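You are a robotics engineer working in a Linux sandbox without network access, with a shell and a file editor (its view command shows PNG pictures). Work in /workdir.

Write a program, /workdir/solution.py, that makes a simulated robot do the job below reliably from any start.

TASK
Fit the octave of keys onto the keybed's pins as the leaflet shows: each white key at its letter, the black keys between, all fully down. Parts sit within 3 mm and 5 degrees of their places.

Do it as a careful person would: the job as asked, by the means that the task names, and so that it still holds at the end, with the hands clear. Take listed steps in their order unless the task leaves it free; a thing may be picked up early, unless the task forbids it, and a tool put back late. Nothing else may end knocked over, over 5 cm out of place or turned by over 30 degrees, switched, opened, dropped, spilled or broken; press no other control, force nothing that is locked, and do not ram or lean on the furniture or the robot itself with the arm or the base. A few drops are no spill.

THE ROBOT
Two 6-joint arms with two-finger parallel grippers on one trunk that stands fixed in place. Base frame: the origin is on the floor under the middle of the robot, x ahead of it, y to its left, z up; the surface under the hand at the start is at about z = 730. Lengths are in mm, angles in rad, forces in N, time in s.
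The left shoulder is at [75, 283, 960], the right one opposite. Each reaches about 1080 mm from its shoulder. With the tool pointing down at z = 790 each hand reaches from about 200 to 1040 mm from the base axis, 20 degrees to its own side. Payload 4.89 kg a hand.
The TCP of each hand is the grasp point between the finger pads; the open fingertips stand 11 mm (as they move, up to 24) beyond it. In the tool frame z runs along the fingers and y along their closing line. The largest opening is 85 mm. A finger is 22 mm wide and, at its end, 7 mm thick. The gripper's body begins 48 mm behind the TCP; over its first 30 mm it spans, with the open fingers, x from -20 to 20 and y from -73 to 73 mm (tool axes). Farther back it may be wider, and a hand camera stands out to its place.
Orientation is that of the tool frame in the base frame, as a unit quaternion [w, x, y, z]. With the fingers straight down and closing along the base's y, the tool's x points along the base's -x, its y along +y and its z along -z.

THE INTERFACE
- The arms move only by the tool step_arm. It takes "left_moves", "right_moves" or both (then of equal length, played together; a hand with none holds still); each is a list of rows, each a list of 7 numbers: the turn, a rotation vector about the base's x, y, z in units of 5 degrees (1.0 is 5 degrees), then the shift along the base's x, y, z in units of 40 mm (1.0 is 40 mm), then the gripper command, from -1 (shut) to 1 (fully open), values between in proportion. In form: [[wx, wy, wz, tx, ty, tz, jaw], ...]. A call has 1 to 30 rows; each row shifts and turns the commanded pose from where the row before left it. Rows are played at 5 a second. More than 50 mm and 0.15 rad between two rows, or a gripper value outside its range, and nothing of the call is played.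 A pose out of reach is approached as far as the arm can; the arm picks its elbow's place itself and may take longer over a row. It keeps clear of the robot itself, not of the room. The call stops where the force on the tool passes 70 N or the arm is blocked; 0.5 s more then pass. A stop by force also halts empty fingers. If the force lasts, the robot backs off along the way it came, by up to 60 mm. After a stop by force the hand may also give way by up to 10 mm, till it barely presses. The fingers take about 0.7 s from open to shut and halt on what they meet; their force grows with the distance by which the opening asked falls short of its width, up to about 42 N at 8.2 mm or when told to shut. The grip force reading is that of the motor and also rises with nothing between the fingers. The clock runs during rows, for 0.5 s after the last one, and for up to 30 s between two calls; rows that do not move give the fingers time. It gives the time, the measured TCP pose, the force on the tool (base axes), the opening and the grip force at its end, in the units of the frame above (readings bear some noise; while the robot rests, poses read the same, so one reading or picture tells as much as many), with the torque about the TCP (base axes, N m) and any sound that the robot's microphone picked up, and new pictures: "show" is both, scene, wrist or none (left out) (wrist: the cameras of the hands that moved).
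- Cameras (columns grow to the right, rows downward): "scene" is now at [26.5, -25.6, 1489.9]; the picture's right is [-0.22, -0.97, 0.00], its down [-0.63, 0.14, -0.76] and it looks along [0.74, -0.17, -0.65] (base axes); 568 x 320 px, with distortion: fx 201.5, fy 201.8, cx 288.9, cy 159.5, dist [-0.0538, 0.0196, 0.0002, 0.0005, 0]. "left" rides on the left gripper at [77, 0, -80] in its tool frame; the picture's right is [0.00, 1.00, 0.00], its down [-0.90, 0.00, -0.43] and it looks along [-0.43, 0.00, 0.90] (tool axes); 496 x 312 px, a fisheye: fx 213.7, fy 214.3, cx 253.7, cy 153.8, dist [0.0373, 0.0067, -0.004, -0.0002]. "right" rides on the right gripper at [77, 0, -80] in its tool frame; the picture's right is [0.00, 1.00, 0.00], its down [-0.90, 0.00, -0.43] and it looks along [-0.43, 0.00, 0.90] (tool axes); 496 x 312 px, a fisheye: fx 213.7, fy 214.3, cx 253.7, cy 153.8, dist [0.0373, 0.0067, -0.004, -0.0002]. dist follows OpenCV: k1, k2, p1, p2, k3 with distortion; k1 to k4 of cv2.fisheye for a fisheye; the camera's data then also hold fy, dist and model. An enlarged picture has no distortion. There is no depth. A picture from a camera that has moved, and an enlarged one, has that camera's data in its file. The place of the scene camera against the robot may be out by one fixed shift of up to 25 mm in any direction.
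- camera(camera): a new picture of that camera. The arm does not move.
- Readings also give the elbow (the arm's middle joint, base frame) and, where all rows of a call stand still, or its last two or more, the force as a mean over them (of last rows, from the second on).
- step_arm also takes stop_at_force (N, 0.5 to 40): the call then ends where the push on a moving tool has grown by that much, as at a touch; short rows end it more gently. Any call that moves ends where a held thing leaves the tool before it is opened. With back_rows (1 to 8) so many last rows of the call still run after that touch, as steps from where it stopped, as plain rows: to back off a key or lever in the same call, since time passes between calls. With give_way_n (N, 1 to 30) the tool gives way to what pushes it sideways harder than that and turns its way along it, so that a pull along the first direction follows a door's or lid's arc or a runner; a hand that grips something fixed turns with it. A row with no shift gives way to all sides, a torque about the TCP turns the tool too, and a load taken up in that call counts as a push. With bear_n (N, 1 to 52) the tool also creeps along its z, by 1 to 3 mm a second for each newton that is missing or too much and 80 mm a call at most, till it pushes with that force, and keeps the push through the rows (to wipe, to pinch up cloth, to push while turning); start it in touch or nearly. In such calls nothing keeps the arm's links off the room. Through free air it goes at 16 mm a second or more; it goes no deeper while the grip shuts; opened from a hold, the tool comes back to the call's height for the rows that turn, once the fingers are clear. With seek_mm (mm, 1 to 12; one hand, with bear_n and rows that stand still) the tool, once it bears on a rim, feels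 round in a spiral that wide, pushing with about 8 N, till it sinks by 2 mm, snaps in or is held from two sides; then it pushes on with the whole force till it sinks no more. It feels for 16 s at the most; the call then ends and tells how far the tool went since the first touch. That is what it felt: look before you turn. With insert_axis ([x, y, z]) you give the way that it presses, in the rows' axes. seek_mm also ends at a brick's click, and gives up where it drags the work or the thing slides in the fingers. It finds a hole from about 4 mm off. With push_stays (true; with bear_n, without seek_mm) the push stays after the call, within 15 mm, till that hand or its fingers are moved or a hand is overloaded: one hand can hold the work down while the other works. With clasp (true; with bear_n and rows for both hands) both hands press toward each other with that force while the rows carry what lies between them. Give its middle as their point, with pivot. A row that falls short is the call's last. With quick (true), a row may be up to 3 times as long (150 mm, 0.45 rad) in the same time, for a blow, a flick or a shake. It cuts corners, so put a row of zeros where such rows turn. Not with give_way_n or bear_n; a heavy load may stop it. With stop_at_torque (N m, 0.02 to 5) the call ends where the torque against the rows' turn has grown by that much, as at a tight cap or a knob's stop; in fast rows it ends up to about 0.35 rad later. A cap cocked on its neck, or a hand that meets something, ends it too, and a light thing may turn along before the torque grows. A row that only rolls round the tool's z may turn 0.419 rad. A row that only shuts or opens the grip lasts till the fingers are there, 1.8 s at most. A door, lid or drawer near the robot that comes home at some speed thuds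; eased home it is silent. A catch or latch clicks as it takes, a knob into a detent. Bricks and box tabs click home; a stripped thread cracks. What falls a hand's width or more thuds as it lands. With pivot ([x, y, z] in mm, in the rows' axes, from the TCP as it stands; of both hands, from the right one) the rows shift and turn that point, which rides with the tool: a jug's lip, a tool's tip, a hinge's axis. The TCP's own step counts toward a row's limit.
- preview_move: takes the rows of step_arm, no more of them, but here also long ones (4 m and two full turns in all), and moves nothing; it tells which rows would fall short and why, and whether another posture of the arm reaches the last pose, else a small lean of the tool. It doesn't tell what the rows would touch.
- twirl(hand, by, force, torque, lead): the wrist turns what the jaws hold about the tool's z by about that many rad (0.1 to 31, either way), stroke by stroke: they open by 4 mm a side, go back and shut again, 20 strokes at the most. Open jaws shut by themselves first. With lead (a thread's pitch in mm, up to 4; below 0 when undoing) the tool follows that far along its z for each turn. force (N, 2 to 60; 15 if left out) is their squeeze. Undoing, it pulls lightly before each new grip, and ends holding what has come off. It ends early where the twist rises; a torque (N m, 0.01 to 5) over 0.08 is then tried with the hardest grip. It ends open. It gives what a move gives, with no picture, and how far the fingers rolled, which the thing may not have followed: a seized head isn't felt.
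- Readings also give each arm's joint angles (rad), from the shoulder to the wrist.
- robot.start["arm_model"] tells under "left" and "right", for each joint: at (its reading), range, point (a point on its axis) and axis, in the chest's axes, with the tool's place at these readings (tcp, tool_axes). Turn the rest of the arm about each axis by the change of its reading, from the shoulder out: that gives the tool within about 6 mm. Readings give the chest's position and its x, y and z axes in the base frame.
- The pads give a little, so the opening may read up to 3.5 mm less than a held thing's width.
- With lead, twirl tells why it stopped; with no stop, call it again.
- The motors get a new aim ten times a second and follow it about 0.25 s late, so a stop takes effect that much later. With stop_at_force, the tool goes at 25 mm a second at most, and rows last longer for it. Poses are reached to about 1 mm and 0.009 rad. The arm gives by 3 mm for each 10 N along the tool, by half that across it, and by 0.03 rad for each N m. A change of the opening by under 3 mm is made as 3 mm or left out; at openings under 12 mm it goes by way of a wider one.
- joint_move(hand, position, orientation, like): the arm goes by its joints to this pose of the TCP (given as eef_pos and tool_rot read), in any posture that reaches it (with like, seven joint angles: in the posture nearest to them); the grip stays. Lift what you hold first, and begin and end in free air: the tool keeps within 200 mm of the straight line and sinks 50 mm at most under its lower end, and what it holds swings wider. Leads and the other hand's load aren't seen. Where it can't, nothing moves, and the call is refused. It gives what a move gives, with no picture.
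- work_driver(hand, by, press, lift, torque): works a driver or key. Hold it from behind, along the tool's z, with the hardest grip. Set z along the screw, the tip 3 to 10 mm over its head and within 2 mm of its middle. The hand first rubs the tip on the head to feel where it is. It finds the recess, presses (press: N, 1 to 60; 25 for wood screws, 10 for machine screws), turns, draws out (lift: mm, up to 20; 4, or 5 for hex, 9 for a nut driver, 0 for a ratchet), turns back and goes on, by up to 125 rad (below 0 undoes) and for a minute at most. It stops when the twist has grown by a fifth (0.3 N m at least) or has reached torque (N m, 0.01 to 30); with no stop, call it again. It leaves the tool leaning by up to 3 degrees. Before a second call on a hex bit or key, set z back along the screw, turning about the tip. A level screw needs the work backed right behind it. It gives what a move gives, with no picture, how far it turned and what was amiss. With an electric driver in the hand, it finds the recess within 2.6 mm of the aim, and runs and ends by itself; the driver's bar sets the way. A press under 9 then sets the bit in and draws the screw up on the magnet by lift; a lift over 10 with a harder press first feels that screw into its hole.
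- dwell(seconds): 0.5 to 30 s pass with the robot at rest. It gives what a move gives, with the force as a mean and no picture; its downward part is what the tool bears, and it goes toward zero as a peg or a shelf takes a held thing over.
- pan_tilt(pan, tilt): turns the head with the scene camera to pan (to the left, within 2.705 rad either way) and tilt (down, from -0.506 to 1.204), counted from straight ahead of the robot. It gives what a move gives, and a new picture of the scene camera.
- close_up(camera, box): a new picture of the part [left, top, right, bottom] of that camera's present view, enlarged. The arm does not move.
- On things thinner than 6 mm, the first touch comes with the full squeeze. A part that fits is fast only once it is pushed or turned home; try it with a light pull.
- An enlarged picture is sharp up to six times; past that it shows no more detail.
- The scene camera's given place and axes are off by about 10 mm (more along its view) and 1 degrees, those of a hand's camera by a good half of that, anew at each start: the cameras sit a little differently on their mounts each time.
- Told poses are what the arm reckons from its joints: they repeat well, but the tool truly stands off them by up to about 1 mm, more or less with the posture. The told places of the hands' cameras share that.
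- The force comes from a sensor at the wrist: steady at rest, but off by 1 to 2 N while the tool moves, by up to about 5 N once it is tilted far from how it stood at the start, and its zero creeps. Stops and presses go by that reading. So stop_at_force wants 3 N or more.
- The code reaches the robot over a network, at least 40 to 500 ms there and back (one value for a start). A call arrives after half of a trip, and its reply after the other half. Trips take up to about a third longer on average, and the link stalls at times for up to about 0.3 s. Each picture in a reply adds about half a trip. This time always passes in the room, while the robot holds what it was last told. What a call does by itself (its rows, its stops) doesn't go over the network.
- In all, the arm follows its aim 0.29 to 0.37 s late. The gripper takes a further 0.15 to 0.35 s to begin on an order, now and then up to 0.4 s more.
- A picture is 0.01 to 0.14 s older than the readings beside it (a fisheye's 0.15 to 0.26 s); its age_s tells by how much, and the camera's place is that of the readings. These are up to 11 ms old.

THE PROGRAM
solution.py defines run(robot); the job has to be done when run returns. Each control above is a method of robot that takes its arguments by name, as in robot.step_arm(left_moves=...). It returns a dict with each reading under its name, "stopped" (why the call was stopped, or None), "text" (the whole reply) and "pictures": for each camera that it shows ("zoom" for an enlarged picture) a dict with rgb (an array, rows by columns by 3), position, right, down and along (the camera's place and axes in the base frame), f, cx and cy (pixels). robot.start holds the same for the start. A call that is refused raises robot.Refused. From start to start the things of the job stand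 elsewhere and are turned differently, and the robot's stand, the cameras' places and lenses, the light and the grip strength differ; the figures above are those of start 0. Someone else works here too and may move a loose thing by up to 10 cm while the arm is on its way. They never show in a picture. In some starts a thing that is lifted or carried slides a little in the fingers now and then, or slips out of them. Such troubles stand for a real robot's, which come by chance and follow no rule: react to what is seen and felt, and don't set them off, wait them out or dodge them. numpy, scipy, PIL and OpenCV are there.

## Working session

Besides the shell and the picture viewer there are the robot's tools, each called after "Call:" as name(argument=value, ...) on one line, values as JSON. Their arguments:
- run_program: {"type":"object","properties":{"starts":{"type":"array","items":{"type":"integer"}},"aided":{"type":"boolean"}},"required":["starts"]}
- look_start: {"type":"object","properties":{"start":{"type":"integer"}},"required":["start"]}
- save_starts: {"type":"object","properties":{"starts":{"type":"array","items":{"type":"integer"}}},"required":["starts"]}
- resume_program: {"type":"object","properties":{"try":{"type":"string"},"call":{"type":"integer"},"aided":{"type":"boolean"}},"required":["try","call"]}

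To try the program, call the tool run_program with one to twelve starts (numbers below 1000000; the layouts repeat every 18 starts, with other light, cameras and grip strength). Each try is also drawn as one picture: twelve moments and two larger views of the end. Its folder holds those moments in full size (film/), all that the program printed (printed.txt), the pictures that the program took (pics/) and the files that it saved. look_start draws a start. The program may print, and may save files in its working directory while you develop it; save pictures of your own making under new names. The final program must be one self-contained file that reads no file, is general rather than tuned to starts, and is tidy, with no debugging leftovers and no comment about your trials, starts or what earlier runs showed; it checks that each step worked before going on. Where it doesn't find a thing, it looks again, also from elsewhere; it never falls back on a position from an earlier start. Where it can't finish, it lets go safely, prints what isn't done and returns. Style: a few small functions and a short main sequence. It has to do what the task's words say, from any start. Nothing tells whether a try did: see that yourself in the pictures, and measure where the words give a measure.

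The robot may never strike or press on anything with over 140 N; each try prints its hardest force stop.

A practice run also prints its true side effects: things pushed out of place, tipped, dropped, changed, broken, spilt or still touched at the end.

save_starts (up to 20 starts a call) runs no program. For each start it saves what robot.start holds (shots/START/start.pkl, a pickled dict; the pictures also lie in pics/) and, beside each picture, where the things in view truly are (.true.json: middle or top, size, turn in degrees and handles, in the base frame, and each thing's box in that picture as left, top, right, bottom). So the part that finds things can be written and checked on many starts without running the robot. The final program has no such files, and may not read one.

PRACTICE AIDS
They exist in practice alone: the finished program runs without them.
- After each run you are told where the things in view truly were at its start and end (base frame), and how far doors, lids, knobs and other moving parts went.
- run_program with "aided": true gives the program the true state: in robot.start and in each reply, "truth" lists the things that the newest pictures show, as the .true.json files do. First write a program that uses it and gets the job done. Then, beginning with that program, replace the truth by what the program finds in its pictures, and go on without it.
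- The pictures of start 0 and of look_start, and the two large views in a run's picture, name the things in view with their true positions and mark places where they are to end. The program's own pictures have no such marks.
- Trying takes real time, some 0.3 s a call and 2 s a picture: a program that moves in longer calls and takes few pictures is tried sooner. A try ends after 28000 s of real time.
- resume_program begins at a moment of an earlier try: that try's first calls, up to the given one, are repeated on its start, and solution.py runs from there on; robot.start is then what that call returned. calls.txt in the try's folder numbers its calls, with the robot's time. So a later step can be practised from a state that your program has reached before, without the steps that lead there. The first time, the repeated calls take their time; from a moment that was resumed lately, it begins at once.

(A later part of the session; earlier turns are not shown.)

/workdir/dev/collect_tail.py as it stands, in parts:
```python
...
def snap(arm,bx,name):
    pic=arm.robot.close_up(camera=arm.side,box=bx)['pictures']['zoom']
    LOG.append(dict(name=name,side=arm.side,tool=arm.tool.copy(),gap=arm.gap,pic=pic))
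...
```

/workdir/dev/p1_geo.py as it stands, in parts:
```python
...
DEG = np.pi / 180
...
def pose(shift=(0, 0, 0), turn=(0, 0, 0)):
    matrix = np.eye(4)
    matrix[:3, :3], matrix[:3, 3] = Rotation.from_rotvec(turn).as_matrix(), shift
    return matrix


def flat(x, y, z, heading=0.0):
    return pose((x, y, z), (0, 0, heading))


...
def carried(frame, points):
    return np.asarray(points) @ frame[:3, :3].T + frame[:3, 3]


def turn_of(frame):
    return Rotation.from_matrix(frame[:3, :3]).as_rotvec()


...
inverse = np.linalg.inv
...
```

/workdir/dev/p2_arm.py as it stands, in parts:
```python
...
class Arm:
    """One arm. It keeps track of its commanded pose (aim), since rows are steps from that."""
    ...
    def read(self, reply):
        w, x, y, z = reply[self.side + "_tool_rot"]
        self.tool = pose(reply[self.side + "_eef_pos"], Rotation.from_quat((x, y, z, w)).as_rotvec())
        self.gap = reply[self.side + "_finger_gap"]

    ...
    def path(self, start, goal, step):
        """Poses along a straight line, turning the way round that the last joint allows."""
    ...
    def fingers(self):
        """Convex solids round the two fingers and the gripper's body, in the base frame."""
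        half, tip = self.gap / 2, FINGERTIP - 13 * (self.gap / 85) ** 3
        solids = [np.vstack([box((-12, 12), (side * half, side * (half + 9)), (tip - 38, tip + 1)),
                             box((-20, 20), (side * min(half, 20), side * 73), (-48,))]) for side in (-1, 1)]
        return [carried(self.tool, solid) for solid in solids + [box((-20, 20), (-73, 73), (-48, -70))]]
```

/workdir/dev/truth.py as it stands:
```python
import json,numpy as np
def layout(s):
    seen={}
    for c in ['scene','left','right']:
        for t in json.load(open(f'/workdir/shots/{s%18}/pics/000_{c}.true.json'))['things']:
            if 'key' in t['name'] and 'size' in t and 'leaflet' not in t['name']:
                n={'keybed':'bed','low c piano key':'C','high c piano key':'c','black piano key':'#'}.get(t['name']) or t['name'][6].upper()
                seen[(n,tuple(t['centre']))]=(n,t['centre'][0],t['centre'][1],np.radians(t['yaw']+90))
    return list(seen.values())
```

```bash
cd /workdir
cat > dev/p3_vis.py <<'EOF'


# ---------------------------------------------------------------- pictures

class Shot:
    """An enlarged picture of a hand camera, with one map for each colour that is sought."""

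    def __init__(self, arm, part=(110, 0, 390, 280)):
        picture = arm.robot.close_up(camera=arm.side, box=list(part))["pictures"]["zoom"]
        self.arm, self.tool, self.fingers = arm, arm.tool, arm.fingers()
        self.f, self.middle = picture["f"], np.array([picture["cx"], picture["cy"]])
        red, green, blue = cv2.split(cv2.GaussianBlur(picture["rgb"].astype(np.float32), (0, 0), 0.7) + 6)
        self.maps = {"white": blue, "black": -red - green, "red": red / (red + green)}

    def pixels(self, points, mount=None):
        seen = carried(inverse(self.tool @ (self.arm.mount if mount is None else mount)), points)
        return self.f * seen[..., :2] / np.maximum(seen[..., 2:], 5) + self.middle

    def painted(self, layers):
        """For each pixel the number of the last layer of convex solids that covers it, else -1."""
        labels = np.full(self.maps["red"].shape, -1, np.float32)
        for number, solids in enumerate(layers):
            for solid in solids:
                cv2.fillConvexPoly(labels, cv2.convexHull(np.int32(self.pixels(solid) * 8)), number, shift=3)
        return labels

    def plan_view(self, colour, frame, half, grain, cover=()):
        """The map on the xy plane of a frame (rows along x), NaN where it is hidden or out of view."""
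        steps = np.arange(-half, half + grain / 2, grain)
        points = np.stack(np.meshgrid(steps, steps, [0.0], indexing="ij"), -1)[:, :, 0]
        image = np.where(self.painted([self.fingers + list(cover)]) < 0, self.maps[colour], np.nan)
        return sampled(image, self.pixels(carried(frame, points)))

    def aim_point(self, height):
        """Where the middle of the picture meets the level at that height."""
        camera = self.tool @ self.arm.mount
        ray = camera[:3, :3] @ (*(np.array(self.maps["red"].shape[::-1]) / 2 - self.middle), self.f)
        return camera[:3, 3] + ray * (height - camera[2, 3]) / ray[2]


def sampled(image, pixels, order=1):
    return map_coordinates(image, (pixels[..., 1], pixels[..., 0]), order=order, cval=np.nan)


def unit(vectors):
    return vectors / np.maximum(np.linalg.norm(vectors, axis=-1, keepdims=True), 1e-9)


def outline(shot, frame, solid):
    """Points on the silhouette of a convex solid, with the direction of the edge at each."""
    corners = solid[cv2.convexHull(np.float32(shot.pixels(carried(frame, solid))), returnPoints=False)[:, 0]]
    points, directions = [np.zeros((0, 3))], [np.zeros((0, 3))]
    for a, b in zip(corners, np.roll(corners, -1, axis=0)):
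        length = np.linalg.norm(b - a)
        if length > 6:
            parts = np.linspace(2 / length, 1 - 2 / length, int(4 + length / 7))
            points.append(a + parts[:, None] * (b - a))
            directions.append(np.tile((b - a) / length, (len(parts), 1)))
    return np.vstack(points), np.vstack(directions)


def edges(shot, frame, layers, cover, reach):
    """Seek the visible outline of a model within reach mm of where the frame puts it.

    layers are (colour or None, solids), from the lowest to the one nearest to the camera.
    Gives one row for each point: place in the model (3), pixel found or NaN (2), the outward
    normal over the pixels per mm (2), and whether the edge runs along the model's x.
    """
    labels = shot.painted([[carried(frame, s) for s in solids] for _, solids in layers] + [shot.fingers + list(cover)])
    steps, rows = np.linspace(-1, 1, 49), [np.zeros((0, 8))]
    for number, (colour, solids) in enumerate(layers):
        for solid in solids if colour else ():
            points, directions = outline(shot, frame, solid)
            pixels = shot.pixels(carried(frame, points))
            along = unit(shot.pixels(carried(frame, points + directions)) - pixels)
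            scale = shot.f / np.linalg.norm(carried(frame, points) - (shot.tool @ shot.arm.mount)[:3, 3], axis=1)[:, None]
            out = along[:, ::-1] * (scale, -scale)[0] * (1, -1)
            visible = ((sampled(labels, pixels - 1.5 * out, 0) == number)
                       & (sampled(labels, pixels + 2.2 * out, 0) < number))
            span = np.maximum(reach, 3.5 / scale) + 0.7
            lines = pixels[:, None] + (steps * span)[..., None] * out[:, None]
            profile = np.mean([sampled(shot.maps[colour], lines + k * (along * scale)[:, None]) for k in (-0.8, 0, 0.8)], 0)
            profile = np.nan_to_num(profile / np.abs(profile).mean(1, keepdims=True))
            fall = -gaussian_filter1d(profile, 1.2, axis=1, order=1, mode="nearest")
            peaks = (fall[:, 1:-1] >= fall[:, :-2]) & (fall[:, 1:-1] > fall[:, 2:])
            best = 1 + np.argmax(fall[:, 1:-1] * peaks * (1 - 0.5 * steps[1:-1] ** 2), axis=1)
            before, top, after = (fall[np.arange(len(best)), best + k] for k in (-1, 0, 1))
            offset = (steps[best] + (after - before) / (4 * top - 2 * before - 2 * after + 1e-9) / 24)[:, None] * span
            sharp = (top >= np.maximum(before, after)) & (top * 24 / (span * scale)[:, 0] > FAINTEST_EDGE[colour])
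            found = np.where(sharp[:, None], pixels + offset * out, np.nan)
            rows.append(np.column_stack([points, found, out / scale ** 2, abs(directions[:, 0]) > 0.9])[visible])
    return np.vstack(rows)


FAINTEST_EDGE = {"white": 0.02, "black": 0.03, "red": 0.012}   # relative change per pixel


def misses(shot, frame, rows, mount=None):
    """How far (mm) the model's outline lies from the edges found."""
    return ((shot.pixels(carried(frame, rows[:, :3]), mount) - rows[:, 3:5]) * rows[:, 5:7]).sum(1)


def nudge(values):
    """A small pose from three shifts (mm) and three turns (degrees)."""
    return pose(values[:3], np.asarray(values[3:]) * DEG)


def adjusted(shots, found, frame, prior, leeway, softness, mount_leeway=None):
    """The pose near prior that suits the edges best. With mount_leeway it also corrects the camera's mount."""
    arm = shots[0].arm
    found = [rows[np.isfinite(rows[:, 3])] for rows in found]
    lengths = lambda change: np.r_[change[:3, 3], turn_of(change) / DEG]
    start, spread = lengths(inverse(prior) @ frame), np.array(leeway, float)
    if mount_leeway:
        start, spread = np.r_[start, lengths(inverse(NOMINAL_MOUNT) @ arm.mount)], np.r_[spread, mount_leeway]

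    def costs(values):
        mount = NOMINAL_MOUNT @ nudge(values[6:]) if mount_leeway else None
        miss = np.concatenate([misses(shot, prior @ nudge(values[:6]), rows, mount) for shot, rows in zip(shots, found)])
        return np.r_[miss / np.sqrt(1 + (miss / softness) ** 2), 0.3 * values / spread]

    values = least_squares(costs, start, x_scale=np.minimum(spread, 1), max_nfev=12).x
    if mount_leeway:
        arm.mount = NOMINAL_MOUNT @ nudge(values[6:])
    return prior @ nudge(values[:6])


def agreement(shot, frame, rows, within=0.6):
    """The share of the outline that lies on edges: along the sides or at the ends, whichever is less."""
    close = abs(misses(shot, frame, rows)) < within
    return min(close[part].sum() / (part.sum() + 0.5) for part in (rows[:, 7] > 0, rows[:, 7] == 0))


def fitted(shot, prior, layers, leeway, reaches=(4, 2, 1), cover=()):
    """Fit a model to a picture. Gives its pose and how well it agrees (0 to 1)."""
    frame = prior
    for reach in reaches:
        frame = adjusted([shot], [edges(shot, frame, layers, cover, reach)], frame, prior, leeway, reach / 2)
    return frame, agreement(shot, frame, edges(shot, frame, layers, cover, 1))


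def pattern(patches, grain, half, heading):
    """A kernel of weighted rectangles (weight, box), turned to the heading; each sums to its weight."""
    size = 2 * int(half / grain) + 1
    kernel = np.zeros((size, size), np.float32)
    for weight, solid in patches:
        corners = carried(flat(0, 0, 0, heading), solid)[:, 1::-1] / grain + size // 2
        patch = cv2.fillConvexPoly(np.zeros((size, size), np.uint8), cv2.convexHull(np.int32(corners * 16)), 255, cv2.LINE_AA, 4)
        kernel += weight * patch / np.float32(patch.sum())
    return kernel


def likely_places(shot, colour, height, tests, turn, half=250, grain=2.5, cover=()):
    """Poses (score, x, y, heading) where the weakest of several tests (patterns) scores most, best first."""
    x, y, _ = shot.aim_point(height)
    view = shot.plan_view(colour, flat(x, y, height), half, grain, cover)
    view = np.sign(view) * np.log(abs(view))
    seen = np.float32(np.isfinite(view))
    view = np.float32(np.nan_to_num(view - np.nanmedian(view)))
    radius = max(np.linalg.norm(solid[:, :2], axis=1).max() for test in tests for _, solid in test) + grain
    headings = np.arange(0, turn, 4) * DEG
    scores = np.array([np.min([cv2.filter2D(view, -1, pattern(test, grain, radius, heading), borderType=cv2.BORDER_CONSTANT)
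                               for test in tests], axis=0) for heading in headings])
    score = scores.max(0) * seen
    rows, columns = np.nonzero((score == maximum_filter(score, int(20 / grain) | 1)) & (score > 0))
    return sorted(((score[r, c], x + r * grain - half, y + c * grain - half, headings[scores[:, r, c].argmax()])
                   for r, c in zip(rows, columns)), reverse=True)
EOF
sed -i 's/        self.mount = pose((77.2, 0, -80)).*/        self.mount = NOMINAL_MOUNT/' dev/p2_arm.py
sed -i 's/^FELTS = /NOMINAL_MOUNT = pose((77.2, 0, -80), (0, 0, np.pi \/ 2)) @ pose(turn=(-25.5 * DEG, 0, 0))   # hand camera in the tool frame\nFELTS = /' dev/p1_geo.py
sed -i 's/out = along\[:, ::-1\] \* (scale, -scale)\[0\] \* (1, -1)/out = along[:, ::-1] * (1, -1) * scale/' dev/p3_vis.py
cat > dev/off.py <<'EOF'
import sys,pickle,glob,types,time; sys.path.insert(0,'/workdir/dev')
import numpy as np,cv2
np.set_printoptions(precision=2,suppress=True,linewidth=200)
exec(''.join(open(f).read() for f in sorted(glob.glob('/workdir/dev/p[0-9]_*.py'))))
from truth import layout
class FakeRobot:
    start=pickle.load(open('/workdir/shots/0/start.pkl','rb'))
    def close_up(self,**k): return {'pictures':{'zoom':self.pic}}
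def load(path):
    rb=FakeRobot(); arms={s:Arm(rb,s) for s in ('left','right')}; out=[]
    for e in pickle.load(open(path,'rb')):
        a=arms[e['side']]; a.tool=e['tool']; a.gap=e['gap']; rb.pic=e['pic']; s=Shot(a); s.e=e; s.name=e.get('name'); out.append(s)
    return arms,out
def bgr(s): return s.e['pic']['rgb'][:,:,::-1].copy()
def draw(im,s,frame,rows):
    for p,r,m in zip(s.pixels(carried(frame,rows[:,:3])),rows,misses(s,frame,rows)):
        cv2.circle(im,tuple(np.int32(p*8)),6,(0,255,0) if abs(m)<.6 else (0,0,255) if np.isnan(m) else (0,200,255),-1,cv2.LINE_AA,3)
    return im
def sheet(ims,cols,name='/workdir/pics/a.png',sc=1):
    ims=list(ims)+[ims[0]*0]*(-len(ims)%cols)
    m=np.vstack([np.hstack(ims[i:i+cols]) for i in range(0,len(ims),cols)])
    cv2.imwrite(name,cv2.resize(m,None,fx=sc,fy=sc,interpolation=cv2.INTER_AREA))
RUNS=sorted(glob.glob('/workdir/runs/008_start*'))
def num(r): return int(r.rstrip('/').split('start')[-1])
EOF
python3 - <<'EOF'
exec(open('/workdir/dev/off.py').read())
ims=[]
for r in RUNS:
    arms,S=load(r+'/log.pkl'); sv=[s for s in S if s.name=='survey']; ims.append(bgr(sv[3 if len(ims)%2 else 9]))
sheet(ims,4,sc=.75)
EOF
```

```text
(no output)
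```

```bash
cd /workdir; ls -la . dev runs
```

```text
.:
total 44
drwxr-xr-x  7 agent agent 4096 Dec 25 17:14 .
drwxr-xr-x 22 root  root  4096 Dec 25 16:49 ..
drwxr-xr-x  2 agent agent 4096 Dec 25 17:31 dev
drwxr-xr-x  2 agent agent 4096 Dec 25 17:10 pics
drwxr-xr-x 20 agent agent 4096 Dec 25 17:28 runs
drwxr-xr-x 20 agent agent 4096 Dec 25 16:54 shots
-rw-r--r--  1 agent agent 9392 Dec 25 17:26 solution.py
drwxr-xr-x  3 agent agent 4096 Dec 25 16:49 start0

dev:
total 96
drwxr-xr-x 2 agent agent 4096 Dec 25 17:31 .
drwxr-xr-x 7 agent agent 4096 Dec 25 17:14 ..
-rw-r--r-- 1 agent agent 3756 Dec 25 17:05 ba.pkl
-rw-r--r-- 1 agent agent 2147 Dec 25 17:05 ba.py
-rw-r--r-- 1 agent agent 1646 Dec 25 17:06 base.py
-rw-r--r-- 1 agent agent 1074 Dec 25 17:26 collect_tail.py
-rw-r--r-- 1 agent agent 1330 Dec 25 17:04 he.py
-rw-r--r-- 1 agent agent 2591 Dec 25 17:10 keys0.py
-rw-r--r-- 1 agent agent  834 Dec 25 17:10 keys1.py
-rw-r--r-- 1 agent agent  615 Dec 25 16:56 mont.py
-rw-r--r-- 1 agent agent 1371 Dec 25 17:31 off.py
-rw-r--r-- 1 agent agent  904 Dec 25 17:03 ortho0.py
-rw-r--r-- 1 agent agent 3505 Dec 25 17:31 p1_geo.py
-rw-r--r-- 1 agent agent 4865 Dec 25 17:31 p2_arm.py
-rw-r--r-- 1 agent agent 9351 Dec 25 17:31 p3_vis.py
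-rw-r--r-- 1 agent agent 1959 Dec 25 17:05 pins.py
-rw-r--r-- 1 agent agent 1673 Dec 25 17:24 reach.py
-rw-r--r-- 1 agent agent 1542 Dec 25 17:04 sfm.pkl
-rw-r--r-- 1 agent agent 4861 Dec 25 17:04 sfm.py
-rw-r--r-- 1 agent agent  540 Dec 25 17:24 truth.py

runs:
total 80
drwxr-xr-x 20 agent agent 4096 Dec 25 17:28 .
drwxr-xr-x  7 agent agent 4096 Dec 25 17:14 ..
drwxr-xr-x  4 agent agent 4096 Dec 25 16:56 002_start0
drwxr-xr-x  4 agent agent 4096 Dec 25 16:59 003_start0
drwxr-xr-x  4 agent agent 4096 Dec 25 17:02 004_start0
drwxr-xr-x  4 agent agent 4096 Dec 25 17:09 005_start0
drwxr-xr-x  4 agent agent 4096 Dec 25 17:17 006_start0
drwxr-xr-x  4 agent agent 4096 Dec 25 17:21 007_start0
drwxr-xr-x  4 agent agent 4096 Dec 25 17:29 008_start19
drwxr-xr-x  4 agent agent 4096 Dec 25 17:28 008_start20
drwxr-xr-x  4 agent agent 4096 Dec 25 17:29 008_start21
drwxr-xr-x  4 agent agent 4096 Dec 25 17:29 008_start22
drwxr-xr-x  4 agent agent 4096 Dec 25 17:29 008_start24
drwxr-xr-x  4 agent agent 4096 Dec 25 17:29 008_start25
drwxr-xr-x  4 agent agent 4096 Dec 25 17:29 008_start26
drwxr-xr-x  4 agent agent 4096 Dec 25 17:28 008_start29
drwxr-xr-x  4 agent agent 4096 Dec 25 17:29 008_start30
drwxr-xr-x  4 agent agent 4096 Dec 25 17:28 008_start31
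drwxr-xr-x  4 agent agent 4096 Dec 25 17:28 008_start34
drwxr-xr-x  4 agent agent 4096 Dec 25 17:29 008_start35
```

```bash
cd /workdir; cat dev/p1_geo.py; cat dev/p2_arm.py
```

```text
"""Fit an octave of piano keys onto the keybed's pins, in the leaflet's order.

Lengths are in mm and poses are 4 x 4 matrices. The frames of the keybed and of a key have their
origin in the middle of the underside, x toward the back (the tails) and y toward the bass.
"""
from dataclasses import dataclass
from itertools import product

import cv2
import numpy as np
from scipy.ndimage import gaussian_filter1d, map_coordinates, maximum_filter
from scipy.optimize import least_squares
from scipy.spatial.transform import Rotation

TABLE = 730.0
FELT_TOP = 19.0       # above the table; a key that is fully down rests there
PIN_HEIGHT = 13.0     # above the felt
WHITE_HEIGHT = 20.0
CARRY = 65.0          # underside of a carried key above the table: clear of fitted black keys
FINGERTIP = 24.0      # beyond the TCP, with the fingers nearly shut
DEG = np.pi / 180


# ---------------------------------------------------------------- poses and shapes

def pose(shift=(0, 0, 0), turn=(0, 0, 0)):
    matrix = np.eye(4)
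    matrix[:3, :3], matrix[:3, 3] = Rotation.from_rotvec(turn).as_matrix(), shift
    return matrix


def flat(x, y, z, heading=0.0):
    return pose((x, y, z), (0, 0, heading))


def pointing_down(tilt=0.0):
    """Tool axes with the camera toward -x and the fingers leaning toward +x by tilt."""
    return pose(turn=(0, np.pi - tilt, 0))


def above(frame, height):
    return pose((0, 0, height)) @ frame


def carried(frame, points):
    return np.asarray(points) @ frame[:3, :3].T + frame[:3, 3]


def turn_of(frame):
    return Rotation.from_matrix(frame[:3, :3]).as_rotvec()


def heading_of(frame):
    return np.arctan2(-frame[0, 1], frame[1, 1])


def wrapped(angle):
    return (angle + np.pi) % (2 * np.pi) - np.pi


def box(xs, ys, zs):
    return np.array(list(product(xs, ys, zs)), float)


inverse = np.linalg.inv
NOMINAL_MOUNT = pose((77.2, 0, -80), (0, 0, np.pi / 2)) @ pose(turn=(-25.5 * DEG, 0, 0))   # hand camera in the tool frame
FELTS = [box((x - 7.55, x + 7.55), (-99.55, 99.55), (FELT_TOP - 1.2, FELT_TOP)) for x in (-38, 5, 62)]
BOARD = box((21.5, 46.5), (-97, 97), (10,))
PLATE = box((-89, 89), (-107.5, 107.5), (0,))


@dataclass(eq=False)
class Key:
    """A kind of key: its convex solids, the faces whose outline is measured, and where it is gripped."""
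    name: str
    colour: str
    solids: list
    faces: list
    height: float
    grip_y: float
    grip_width: float
    grip_depth: float


def white_key(name, tail):
    spans = [((-70, -20), (-11.15, 11.15)), ((-21, 70), tail)]
    return Key(name, "white", [box(*span, (0, WHITE_HEIGHT)) for span in spans],
               [box(*span, (WHITE_HEIGHT,)) for span in spans],
               WHITE_HEIGHT, np.mean(tail), np.ptp(tail), 7.5)


WHITES = [white_key(*key) for key in (
    ("C", (-2.4, 11.15)), ("D", (-7.35, 7.35)), ("E", (-11.15, 2.4)), ("F", (-2.4, 11.15)),
    ("G", (-4.9, 7.35)), ("A", (-7.35, 4.9)), ("B", (-11.15, 2.4)), ("C (high)", (-11.15, 11.15)))]
BLACK_SOLID = np.vstack([box((-43.5, 43.5), (-5.6, 5.6), (0, 20)), box((-36.5, 43.5), (-4.6, 4.6), (31.5,))])
BLACK = Key("black", "black", [BLACK_SOLID], [BLACK_SOLID], 31.5, 0.0, 11.0, 10.0)

# The leaflet's order: the white keys from the bass up, then the two and the three black keys.
SEATS = [(key.name, key, pose((7, 82.25 - 23.5 * i, FELT_TOP))) for i, key in enumerate(WHITES)]
SEATS += [(note + " sharp", BLACK, pose((33.5, y, FELT_TOP)))
          for note, y in zip("CDFGA", (72.95, 44.55, 2.55, -23.5, -49.55))]


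# ---------------------------------------------------------------- arms

class Setback(Exception):
    """A step did not work as meant and has to be begun again."""


class Arm:
    """One arm. It keeps track of its commanded pose (aim), since rows are steps from that."""

    def __init__(self, robot, side):
        self.robot, self.side = robot, side
        self.sign = 1 if side == "left" else -1
        self.base = np.array([60.0, 420.0 * self.sign, 960.0])
        self.mount = NOMINAL_MOUNT
        self.opening = 85.0
        self.read(robot.start)
        self.aim = self.tool

    def read(self, reply):
        w, x, y, z = reply[self.side + "_tool_rot"]
        self.tool = pose(reply[self.side + "_eef_pos"], Rotation.from_quat((x, y, z, w)).as_rotvec())
        self.gap = reply[self.side + "_finger_gap"]

    def posture(self, tool):
        """The arm's heading, the span from shoulder to wrist and the last joint's angle at a pose."""
        wrist = carried(tool, (0, 0, -242)) - self.base
        heading = np.arctan2(wrist[1], wrist[0]) + self.sign * np.arcsin(134 / np.hypot(*wrist[:2]))
        across = np.array([-np.sin(heading), np.cos(heading), 0])
        link = np.cross(tool[:3, 2], across)
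        link /= np.linalg.norm(link)
        roll = np.arctan2(link @ tool[:3, 1], -link @ tool[:3, 0])
        return heading, np.linalg.norm(np.cross(wrist - 100 * link, across)), -roll

    def reaches(self, tool, spare=1.0):
        _, span, roll = self.posture(tool)
        return span < 812 - 12 * spare and abs(roll) < 3.03 - 0.08 * spare

    def pulled_in(self, tool):
        """The pose, drawn level toward the shoulder as far as it takes to reach it."""
        inward = (self.base - tool[:3, 3]) * (1, 1, 0)
        while self.posture(tool)[1] > 812:
            tool = pose(inward / np.linalg.norm(inward)) @ tool
        return tool

    def path(self, start, goal, step):
        """Poses along a straight line, turning the way round that the last joint allows."""
        turns = [self.posture(tool)[0] + self.posture(tool)[2] for tool in (start, goal)]
        swing = turns[1] - turns[0]
        rest = turn_of(pose(turn=(0, 0, -swing)) @ goal @ inverse(start))
        shift = goal[:3, 3] - start[:3, 3]
        count = int(max(np.linalg.norm(shift) / step, (abs(swing) + np.linalg.norm(rest)) / 0.13)) + 1
        for part in np.arange(1, count + 1) / count:
            tool = pose(turn=(0, 0, swing * part)) @ pose(turn=rest * part) @ start
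            tool[:3, 3] = start[:3, 3] + shift * part
            yield self.pulled_in(tool)

    def move(self, *goals, opening=None, step=35.0, still=2, touch=None):
        """Go through the poses and come to rest. With touch (N), tells whether a touch ended it."""
        self.opening = self.opening if opening is None else opening
        aims = [self.aim]
        for goal in goals:
            aims += self.path(aims[-1], goal, step)
        aims += [aims[-1]] * still
        rows = [[*turn_of(b @ inverse(a)) / (5 * DEG), *(b - a)[:3, 3] / 40, self.opening / 42.5 - 1]
                for a, b in zip(aims, aims[1:])]
        options = {"stop_at_force": touch} if touch else {}
        for first in range(0, len(rows), 30):
            reply = self.robot.step_arm(**{self.side + "_moves": np.array(rows[first:first + 30]).tolist()}, **options)
            self.read(reply)
            meant = aims[min(first + 30, len(rows))]
            if reply["stopped"] or np.linalg.norm((self.tool - meant)[:3, 3]) > 6:
                self.aim = self.tool
                if touch and "force" in str(reply["stopped"]):
                    return True
                raise Setback(reply["stopped"] or "the arm fell short")
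        self.aim = pose(meant[:3, 3] + 0.3 * (self.tool - meant)[:3, 3],
                        turn_of(pose(turn=0.3 * turn_of(self.tool @ inverse(meant))) @ meant))
        return False

    def travel(self, goal, **options):
        """Go to a pose at a height that clears the work, rising first if need be."""
        rise = TABLE + CARRY + FINGERTIP - self.aim[2, 3]
        self.move(*([above(self.aim, rise)] if rise > 1 else []), goal, **options)

    def park(self):
        home = flat(520, 430 * self.sign, TABLE + 230) @ pointing_down()
        if np.linalg.norm((self.aim - home)[:3, 3]) > 20:
            self.travel(home, still=0)

    def fingers(self):
        """Convex solids round the two fingers and the gripper's body, in the base frame."""
        half, tip = self.gap / 2, FINGERTIP - 13 * (self.gap / 85) ** 3
        solids = [np.vstack([box((-12, 12), (side * half, side * (half + 9)), (tip - 38, tip + 1)),
                             box((-20, 20), (side * min(half, 20), side * 73), (-48,))]) for side in (-1, 1)]
        return [carried(self.tool, solid) for solid in solids + [box((-20, 20), (-73, 73), (-48, -70))]]
```

```bash
cd /workdir; cat dev/p3_vis.py; cat dev/off.py; cat dev/collect_tail.py; cat dev/truth.py
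```

```text
# ---------------------------------------------------------------- pictures

class Shot:
    """An enlarged picture of a hand camera, with one map for each colour that is sought."""

    def __init__(self, arm, part=(110, 0, 390, 280)):
        picture = arm.robot.close_up(camera=arm.side, box=list(part))["pictures"]["zoom"]
        self.arm, self.tool, self.fingers = arm, arm.tool, arm.fingers()
        self.f, self.middle = picture["f"], np.array([picture["cx"], picture["cy"]])
        red, green, blue = cv2.split(cv2.GaussianBlur(picture["rgb"].astype(np.float32), (0, 0), 0.7) + 6)
        self.maps = {"white": blue, "black": -red - green, "red": red / (red + green)}

    def pixels(self, points, mount=None):
        seen = carried(inverse(self.tool @ (self.arm.mount if mount is None else mount)), points)
        return self.f * seen[..., :2] / np.maximum(seen[..., 2:], 5) + self.middle

    def painted(self, layers):
        """For each pixel the number of the last layer of convex solids that covers it, else -1."""
        labels = np.full(self.maps["red"].shape, -1, np.float32)
        for number, solids in enumerate(layers):
            for solid in solids:
                cv2.fillConvexPoly(labels, cv2.convexHull(np.int32(self.pixels(solid) * 8)), number, shift=3)
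        return labels

    def plan_view(self, colour, frame, half, grain, cover=()):
        """The map on the xy plane of a frame (rows along x), NaN where it is hidden or out of view."""
        steps = np.arange(-half, half + grain / 2, grain)
        points = np.stack(np.meshgrid(steps, steps, [0.0], indexing="ij"), -1)[:, :, 0]
        image = np.where(self.painted([self.fingers + list(cover)]) < 0, self.maps[colour], np.nan)
        return sampled(image, self.pixels(carried(frame, points)))

    def aim_point(self, height):
        """Where the middle of the picture meets the level at that height."""
        camera = self.tool @ self.arm.mount
        ray = camera[:3, :3] @ (*(np.array(self.maps["red"].shape[::-1]) / 2 - self.middle), self.f)
        return camera[:3, 3] + ray * (height - camera[2, 3]) / ray[2]


def sampled(image, pixels, order=1):
    return map_coordinates(image, (pixels[..., 1], pixels[..., 0]), order=order, cval=np.nan)


def unit(vectors):
    return vectors / np.maximum(np.linalg.norm(vectors, axis=-1, keepdims=True), 1e-9)


def outline(shot, frame, solid):
    """Points on the silhouette of a convex solid, with the direction of the edge at each."""
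    corners = solid[cv2.convexHull(np.float32(shot.pixels(carried(frame, solid))), returnPoints=False)[:, 0]]
    points, directions = [np.zeros((0, 3))], [np.zeros((0, 3))]
    for a, b in zip(corners, np.roll(corners, -1, axis=0)):
        length = np.linalg.norm(b - a)
        if length > 6:
            parts = np.linspace(2 / length, 1 - 2 / length, int(4 + length / 7))
            points.append(a + parts[:, None] * (b - a))
            directions.append(np.tile((b - a) / length, (len(parts), 1)))
    return np.vstack(points), np.vstack(directions)


def edges(shot, frame, layers, cover, reach):
    """Seek the visible outline of a model within reach mm of where the frame puts it.

    layers are (colour or None, solids), from the lowest to the one nearest to the camera.
    Gives one row for each point: place in the model (3), pixel found or NaN (2), the outward
    normal over the pixels per mm (2), and whether the edge runs along the model's x.
    """
    labels = shot.painted([[carried(frame, s) for s in solids] for _, solids in layers] + [shot.fingers + list(cover)])
    steps, rows = np.linspace(-1, 1, 49), [np.zeros((0, 8))]
    for number, (colour, solids) in enumerate(layers):
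        for solid in solids if colour else ():
            points, directions = outline(shot, frame, solid)
            pixels = shot.pixels(carried(frame, points))
            along = unit(shot.pixels(carried(frame, points + directions)) - pixels)
            scale = shot.f / np.linalg.norm(carried(frame, points) - (shot.tool @ shot.arm.mount)[:3, 3], axis=1)[:, None]
            out = along[:, ::-1] * (1, -1) * scale
            visible = ((sampled(labels, pixels - 1.5 * out, 0) == number)
                       & (sampled(labels, pixels + 2.2 * out, 0) < number))
            span = np.maximum(reach, 3.5 / scale) + 0.7
            lines = pixels[:, None] + (steps * span)[..., None] * out[:, None]
            profile = np.mean([sampled(shot.maps[colour], lines + k * (along * scale)[:, None]) for k in (-0.8, 0, 0.8)], 0)
            profile = np.nan_to_num(profile / np.abs(profile).mean(1, keepdims=True))
            fall = -gaussian_filter1d(profile, 1.2, axis=1, order=1, mode="nearest")
            peaks = (fall[:, 1:-1] >= fall[:, :-2]) & (fall[:, 1:-1] > fall[:, 2:])
            best = 1 + np.argmax(fall[:, 1:-1] * peaks * (1 - 0.5 * steps[1:-1] ** 2), axis=1)
            before, top, after = (fall[np.arange(len(best)), best + k] for k in (-1, 0, 1))
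            offset = (steps[best] + (after - before) / (4 * top - 2 * before - 2 * after + 1e-9) / 24)[:, None] * span
            sharp = (top >= np.maximum(before, after)) & (top * 24 / (span * scale)[:, 0] > FAINTEST_EDGE[colour])
            found = np.where(sharp[:, None], pixels + offset * out, np.nan)
            rows.append(np.column_stack([points, found, out / scale ** 2, abs(directions[:, 0]) > 0.9])[visible])
    return np.vstack(rows)


FAINTEST_EDGE = {"white": 0.02, "black": 0.03, "red": 0.012}   # relative change per pixel


def misses(shot, frame, rows, mount=None):
    """How far (mm) the model's outline lies from the edges found."""
    return ((shot.pixels(carried(frame, rows[:, :3]), mount) - rows[:, 3:5]) * rows[:, 5:7]).sum(1)


def nudge(values):
    """A small pose from three shifts (mm) and three turns (degrees)."""
    return pose(values[:3], np.asarray(values[3:]) * DEG)


def adjusted(shots, found, frame, prior, leeway, softness, mount_leeway=None):
    """The pose near prior that suits the edges best. With mount_leeway it also corrects the camera's mount."""
    arm = shots[0].arm
    found = [rows[np.isfinite(rows[:, 3])] for rows in found]
    lengths = lambda change: np.r_[change[:3, 3], turn_of(change) / DEG]
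    start, spread = lengths(inverse(prior) @ frame), np.array(leeway, float)
    if mount_leeway:
        start, spread = np.r_[start, lengths(inverse(NOMINAL_MOUNT) @ arm.mount)], np.r_[spread, mount_leeway]

    def costs(values):
        mount = NOMINAL_MOUNT @ nudge(values[6:]) if mount_leeway else None
        miss = np.concatenate([misses(shot, prior @ nudge(values[:6]), rows, mount) for shot, rows in zip(shots, found)])
        return np.r_[miss / np.sqrt(1 + (miss / softness) ** 2), 0.3 * values / spread]

    values = least_squares(costs, start, x_scale=np.minimum(spread, 1), max_nfev=12).x
    if mount_leeway:
        arm.mount = NOMINAL_MOUNT @ nudge(values[6:])
    return prior @ nudge(values[:6])


def agreement(shot, frame, rows, within=0.6):
    """The share of the outline that lies on edges: along the sides or at the ends, whichever is less."""
    close = abs(misses(shot, frame, rows)) < within
    return min(close[part].sum() / (part.sum() + 0.5) for part in (rows[:, 7] > 0, rows[:, 7] == 0))


def fitted(shot, prior, layers, leeway, reaches=(4, 2, 1), cover=()):
    """Fit a model to a picture. Gives its pose and how well it agrees (0 to 1)."""
    frame = prior
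    for reach in reaches:
        frame = adjusted([shot], [edges(shot, frame, layers, cover, reach)], frame, prior, leeway, reach / 2)
    return frame, agreement(shot, frame, edges(shot, frame, layers, cover, 1))


def pattern(patches, grain, half, heading):
    """A kernel of weighted rectangles (weight, box), turned to the heading; each sums to its weight."""
    size = 2 * int(half / grain) + 1
    kernel = np.zeros((size, size), np.float32)
    for weight, solid in patches:
        corners = carried(flat(0, 0, 0, heading), solid)[:, 1::-1] / grain + size // 2
        patch = cv2.fillConvexPoly(np.zeros((size, size), np.uint8), cv2.convexHull(np.int32(corners * 16)), 255, cv2.LINE_AA, 4)
        kernel += weight * patch / np.float32(patch.sum())
    return kernel


def likely_places(shot, colour, height, tests, turn, half=250, grain=2.5, cover=()):
    """Poses (score, x, y, heading) where the weakest of several tests (patterns) scores most, best first."""
    x, y, _ = shot.aim_point(height)
    view = shot.plan_view(colour, flat(x, y, height), half, grain, cover)
    view = np.sign(view) * np.log(abs(view))
    seen = np.float32(np.isfinite(view))
    view = np.float32(np.nan_to_num(view - np.nanmedian(view)))
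    radius = max(np.linalg.norm(solid[:, :2], axis=1).max() for test in tests for _, solid in test) + grain
    headings = np.arange(0, turn, 4) * DEG
    scores = np.array([np.min([cv2.filter2D(view, -1, pattern(test, grain, radius, heading), borderType=cv2.BORDER_CONSTANT)
                               for test in tests], axis=0) for heading in headings])
    score = scores.max(0) * seen
    rows, columns = np.nonzero((score == maximum_filter(score, int(20 / grain) | 1)) & (score > 0))
    return sorted(((score[r, c], x + r * grain - half, y + c * grain - half, headings[scores[:, r, c].argmax()])
                   for r, c in zip(rows, columns)), reverse=True)
import sys,pickle,glob,types,time; sys.path.insert(0,'/workdir/dev')
import numpy as np,cv2
np.set_printoptions(precision=2,suppress=True,linewidth=200)
exec(''.join(open(f).read() for f in sorted(glob.glob('/workdir/dev/p[0-9]_*.py'))))
from truth import layout
class FakeRobot:
    start=pickle.load(open('/workdir/shots/0/start.pkl','rb'))
    def close_up(self,**k): return {'pictures':{'zoom':self.pic}}
def load(path):
    rb=FakeRobot(); arms={s:Arm(rb,s) for s in ('left','right')}; out=[]
    for e in pickle.load(open(path,'rb')):
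        a=arms[e['side']]; a.tool=e['tool']; a.gap=e['gap']; rb.pic=e['pic']; s=Shot(a); s.e=e; s.name=e.get('name'); out.append(s)
    return arms,out
def bgr(s): return s.e['pic']['rgb'][:,:,::-1].copy()
def draw(im,s,frame,rows):
    for p,r,m in zip(s.pixels(carried(frame,rows[:,:3])),rows,misses(s,frame,rows)):
        cv2.circle(im,tuple(np.int32(p*8)),6,(0,255,0) if abs(m)<.6 else (0,0,255) if np.isnan(m) else (0,200,255),-1,cv2.LINE_AA,3)
    return im
def sheet(ims,cols,name='/workdir/pics/a.png',sc=1):
    ims=list(ims)+[ims[0]*0]*(-len(ims)%cols)
    m=np.vstack([np.hstack(ims[i:i+cols]) for i in range(0,len(ims),cols)])
    cv2.imwrite(name,cv2.resize(m,None,fx=sc,fy=sc,interpolation=cv2.INTER_AREA))
RUNS=sorted(glob.glob('/workdir/runs/008_start*'))
def num(r): return int(r.rstrip('/').split('start')[-1])

import pickle
LOG=[]
def snap(arm,bx,name):
    pic=arm.robot.close_up(camera=arm.side,box=bx)['pictures']['zoom']
    LOG.append(dict(name=name,side=arm.side,tool=arm.tool.copy(),gap=arm.gap,pic=pic))
def run(robot):
    L,R=Arm(robot,'left'),Arm(robot,'right')
    t=[t for t in robot.start['truth'] if t['name']=='keybed'][0]; bx,by=t['centre'][:2]
    R.park()
    L.travel(flat(720,100,1000)@pointing_down()); snap(L,[100,0,400,300],'first')
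    for A in (L,R):
        hd=np.arctan2(by-A.base[1],bx-A.base[0])
        for yaw,tilt,dist in [(-75,0,210),(0,0,280),(75,0,210),(0,20,200)]:
            T=flat(bx,by,749,hd*.5+yaw*DEG)@pointing_down(tilt*DEG)
            cam=T@A.mount; T[:3,3]+=T[:3,3]-carried(cam,(0,-.17*dist,dist))
            A.travel(A.pulled_in(T)); snap(A,[110,0,390,280],'cal')
        for dy,xs in ((80,(840,680)),(240,(680,840)),(400,(840,680))):
            for x in xs:
                A.travel(A.pulled_in(flat(x,by+A.sign*dy,950)@pointing_down())); snap(A,[130,0,380,250],'survey')
        A.park()
    pickle.dump(LOG,open('log.pkl','wb'))
import json,numpy as np
def layout(s):
    seen={}
    for c in ['scene','left','right']:
        for t in json.load(open(f'/workdir/shots/{s%18}/pics/000_{c}.true.json'))['things']:
            if 'key' in t['name'] and 'size' in t and 'leaflet' not in t['name']:
                n={'keybed':'bed','low c piano key':'C','high c piano key':'c','black piano key':'#'}.get(t['name']) or t['name'][6].upper()
                seen[(n,tuple(t['centre']))]=(n,t['centre'][0],t['centre'][1],np.radians(t['yaw']+90))
    return list(seen.values())
```

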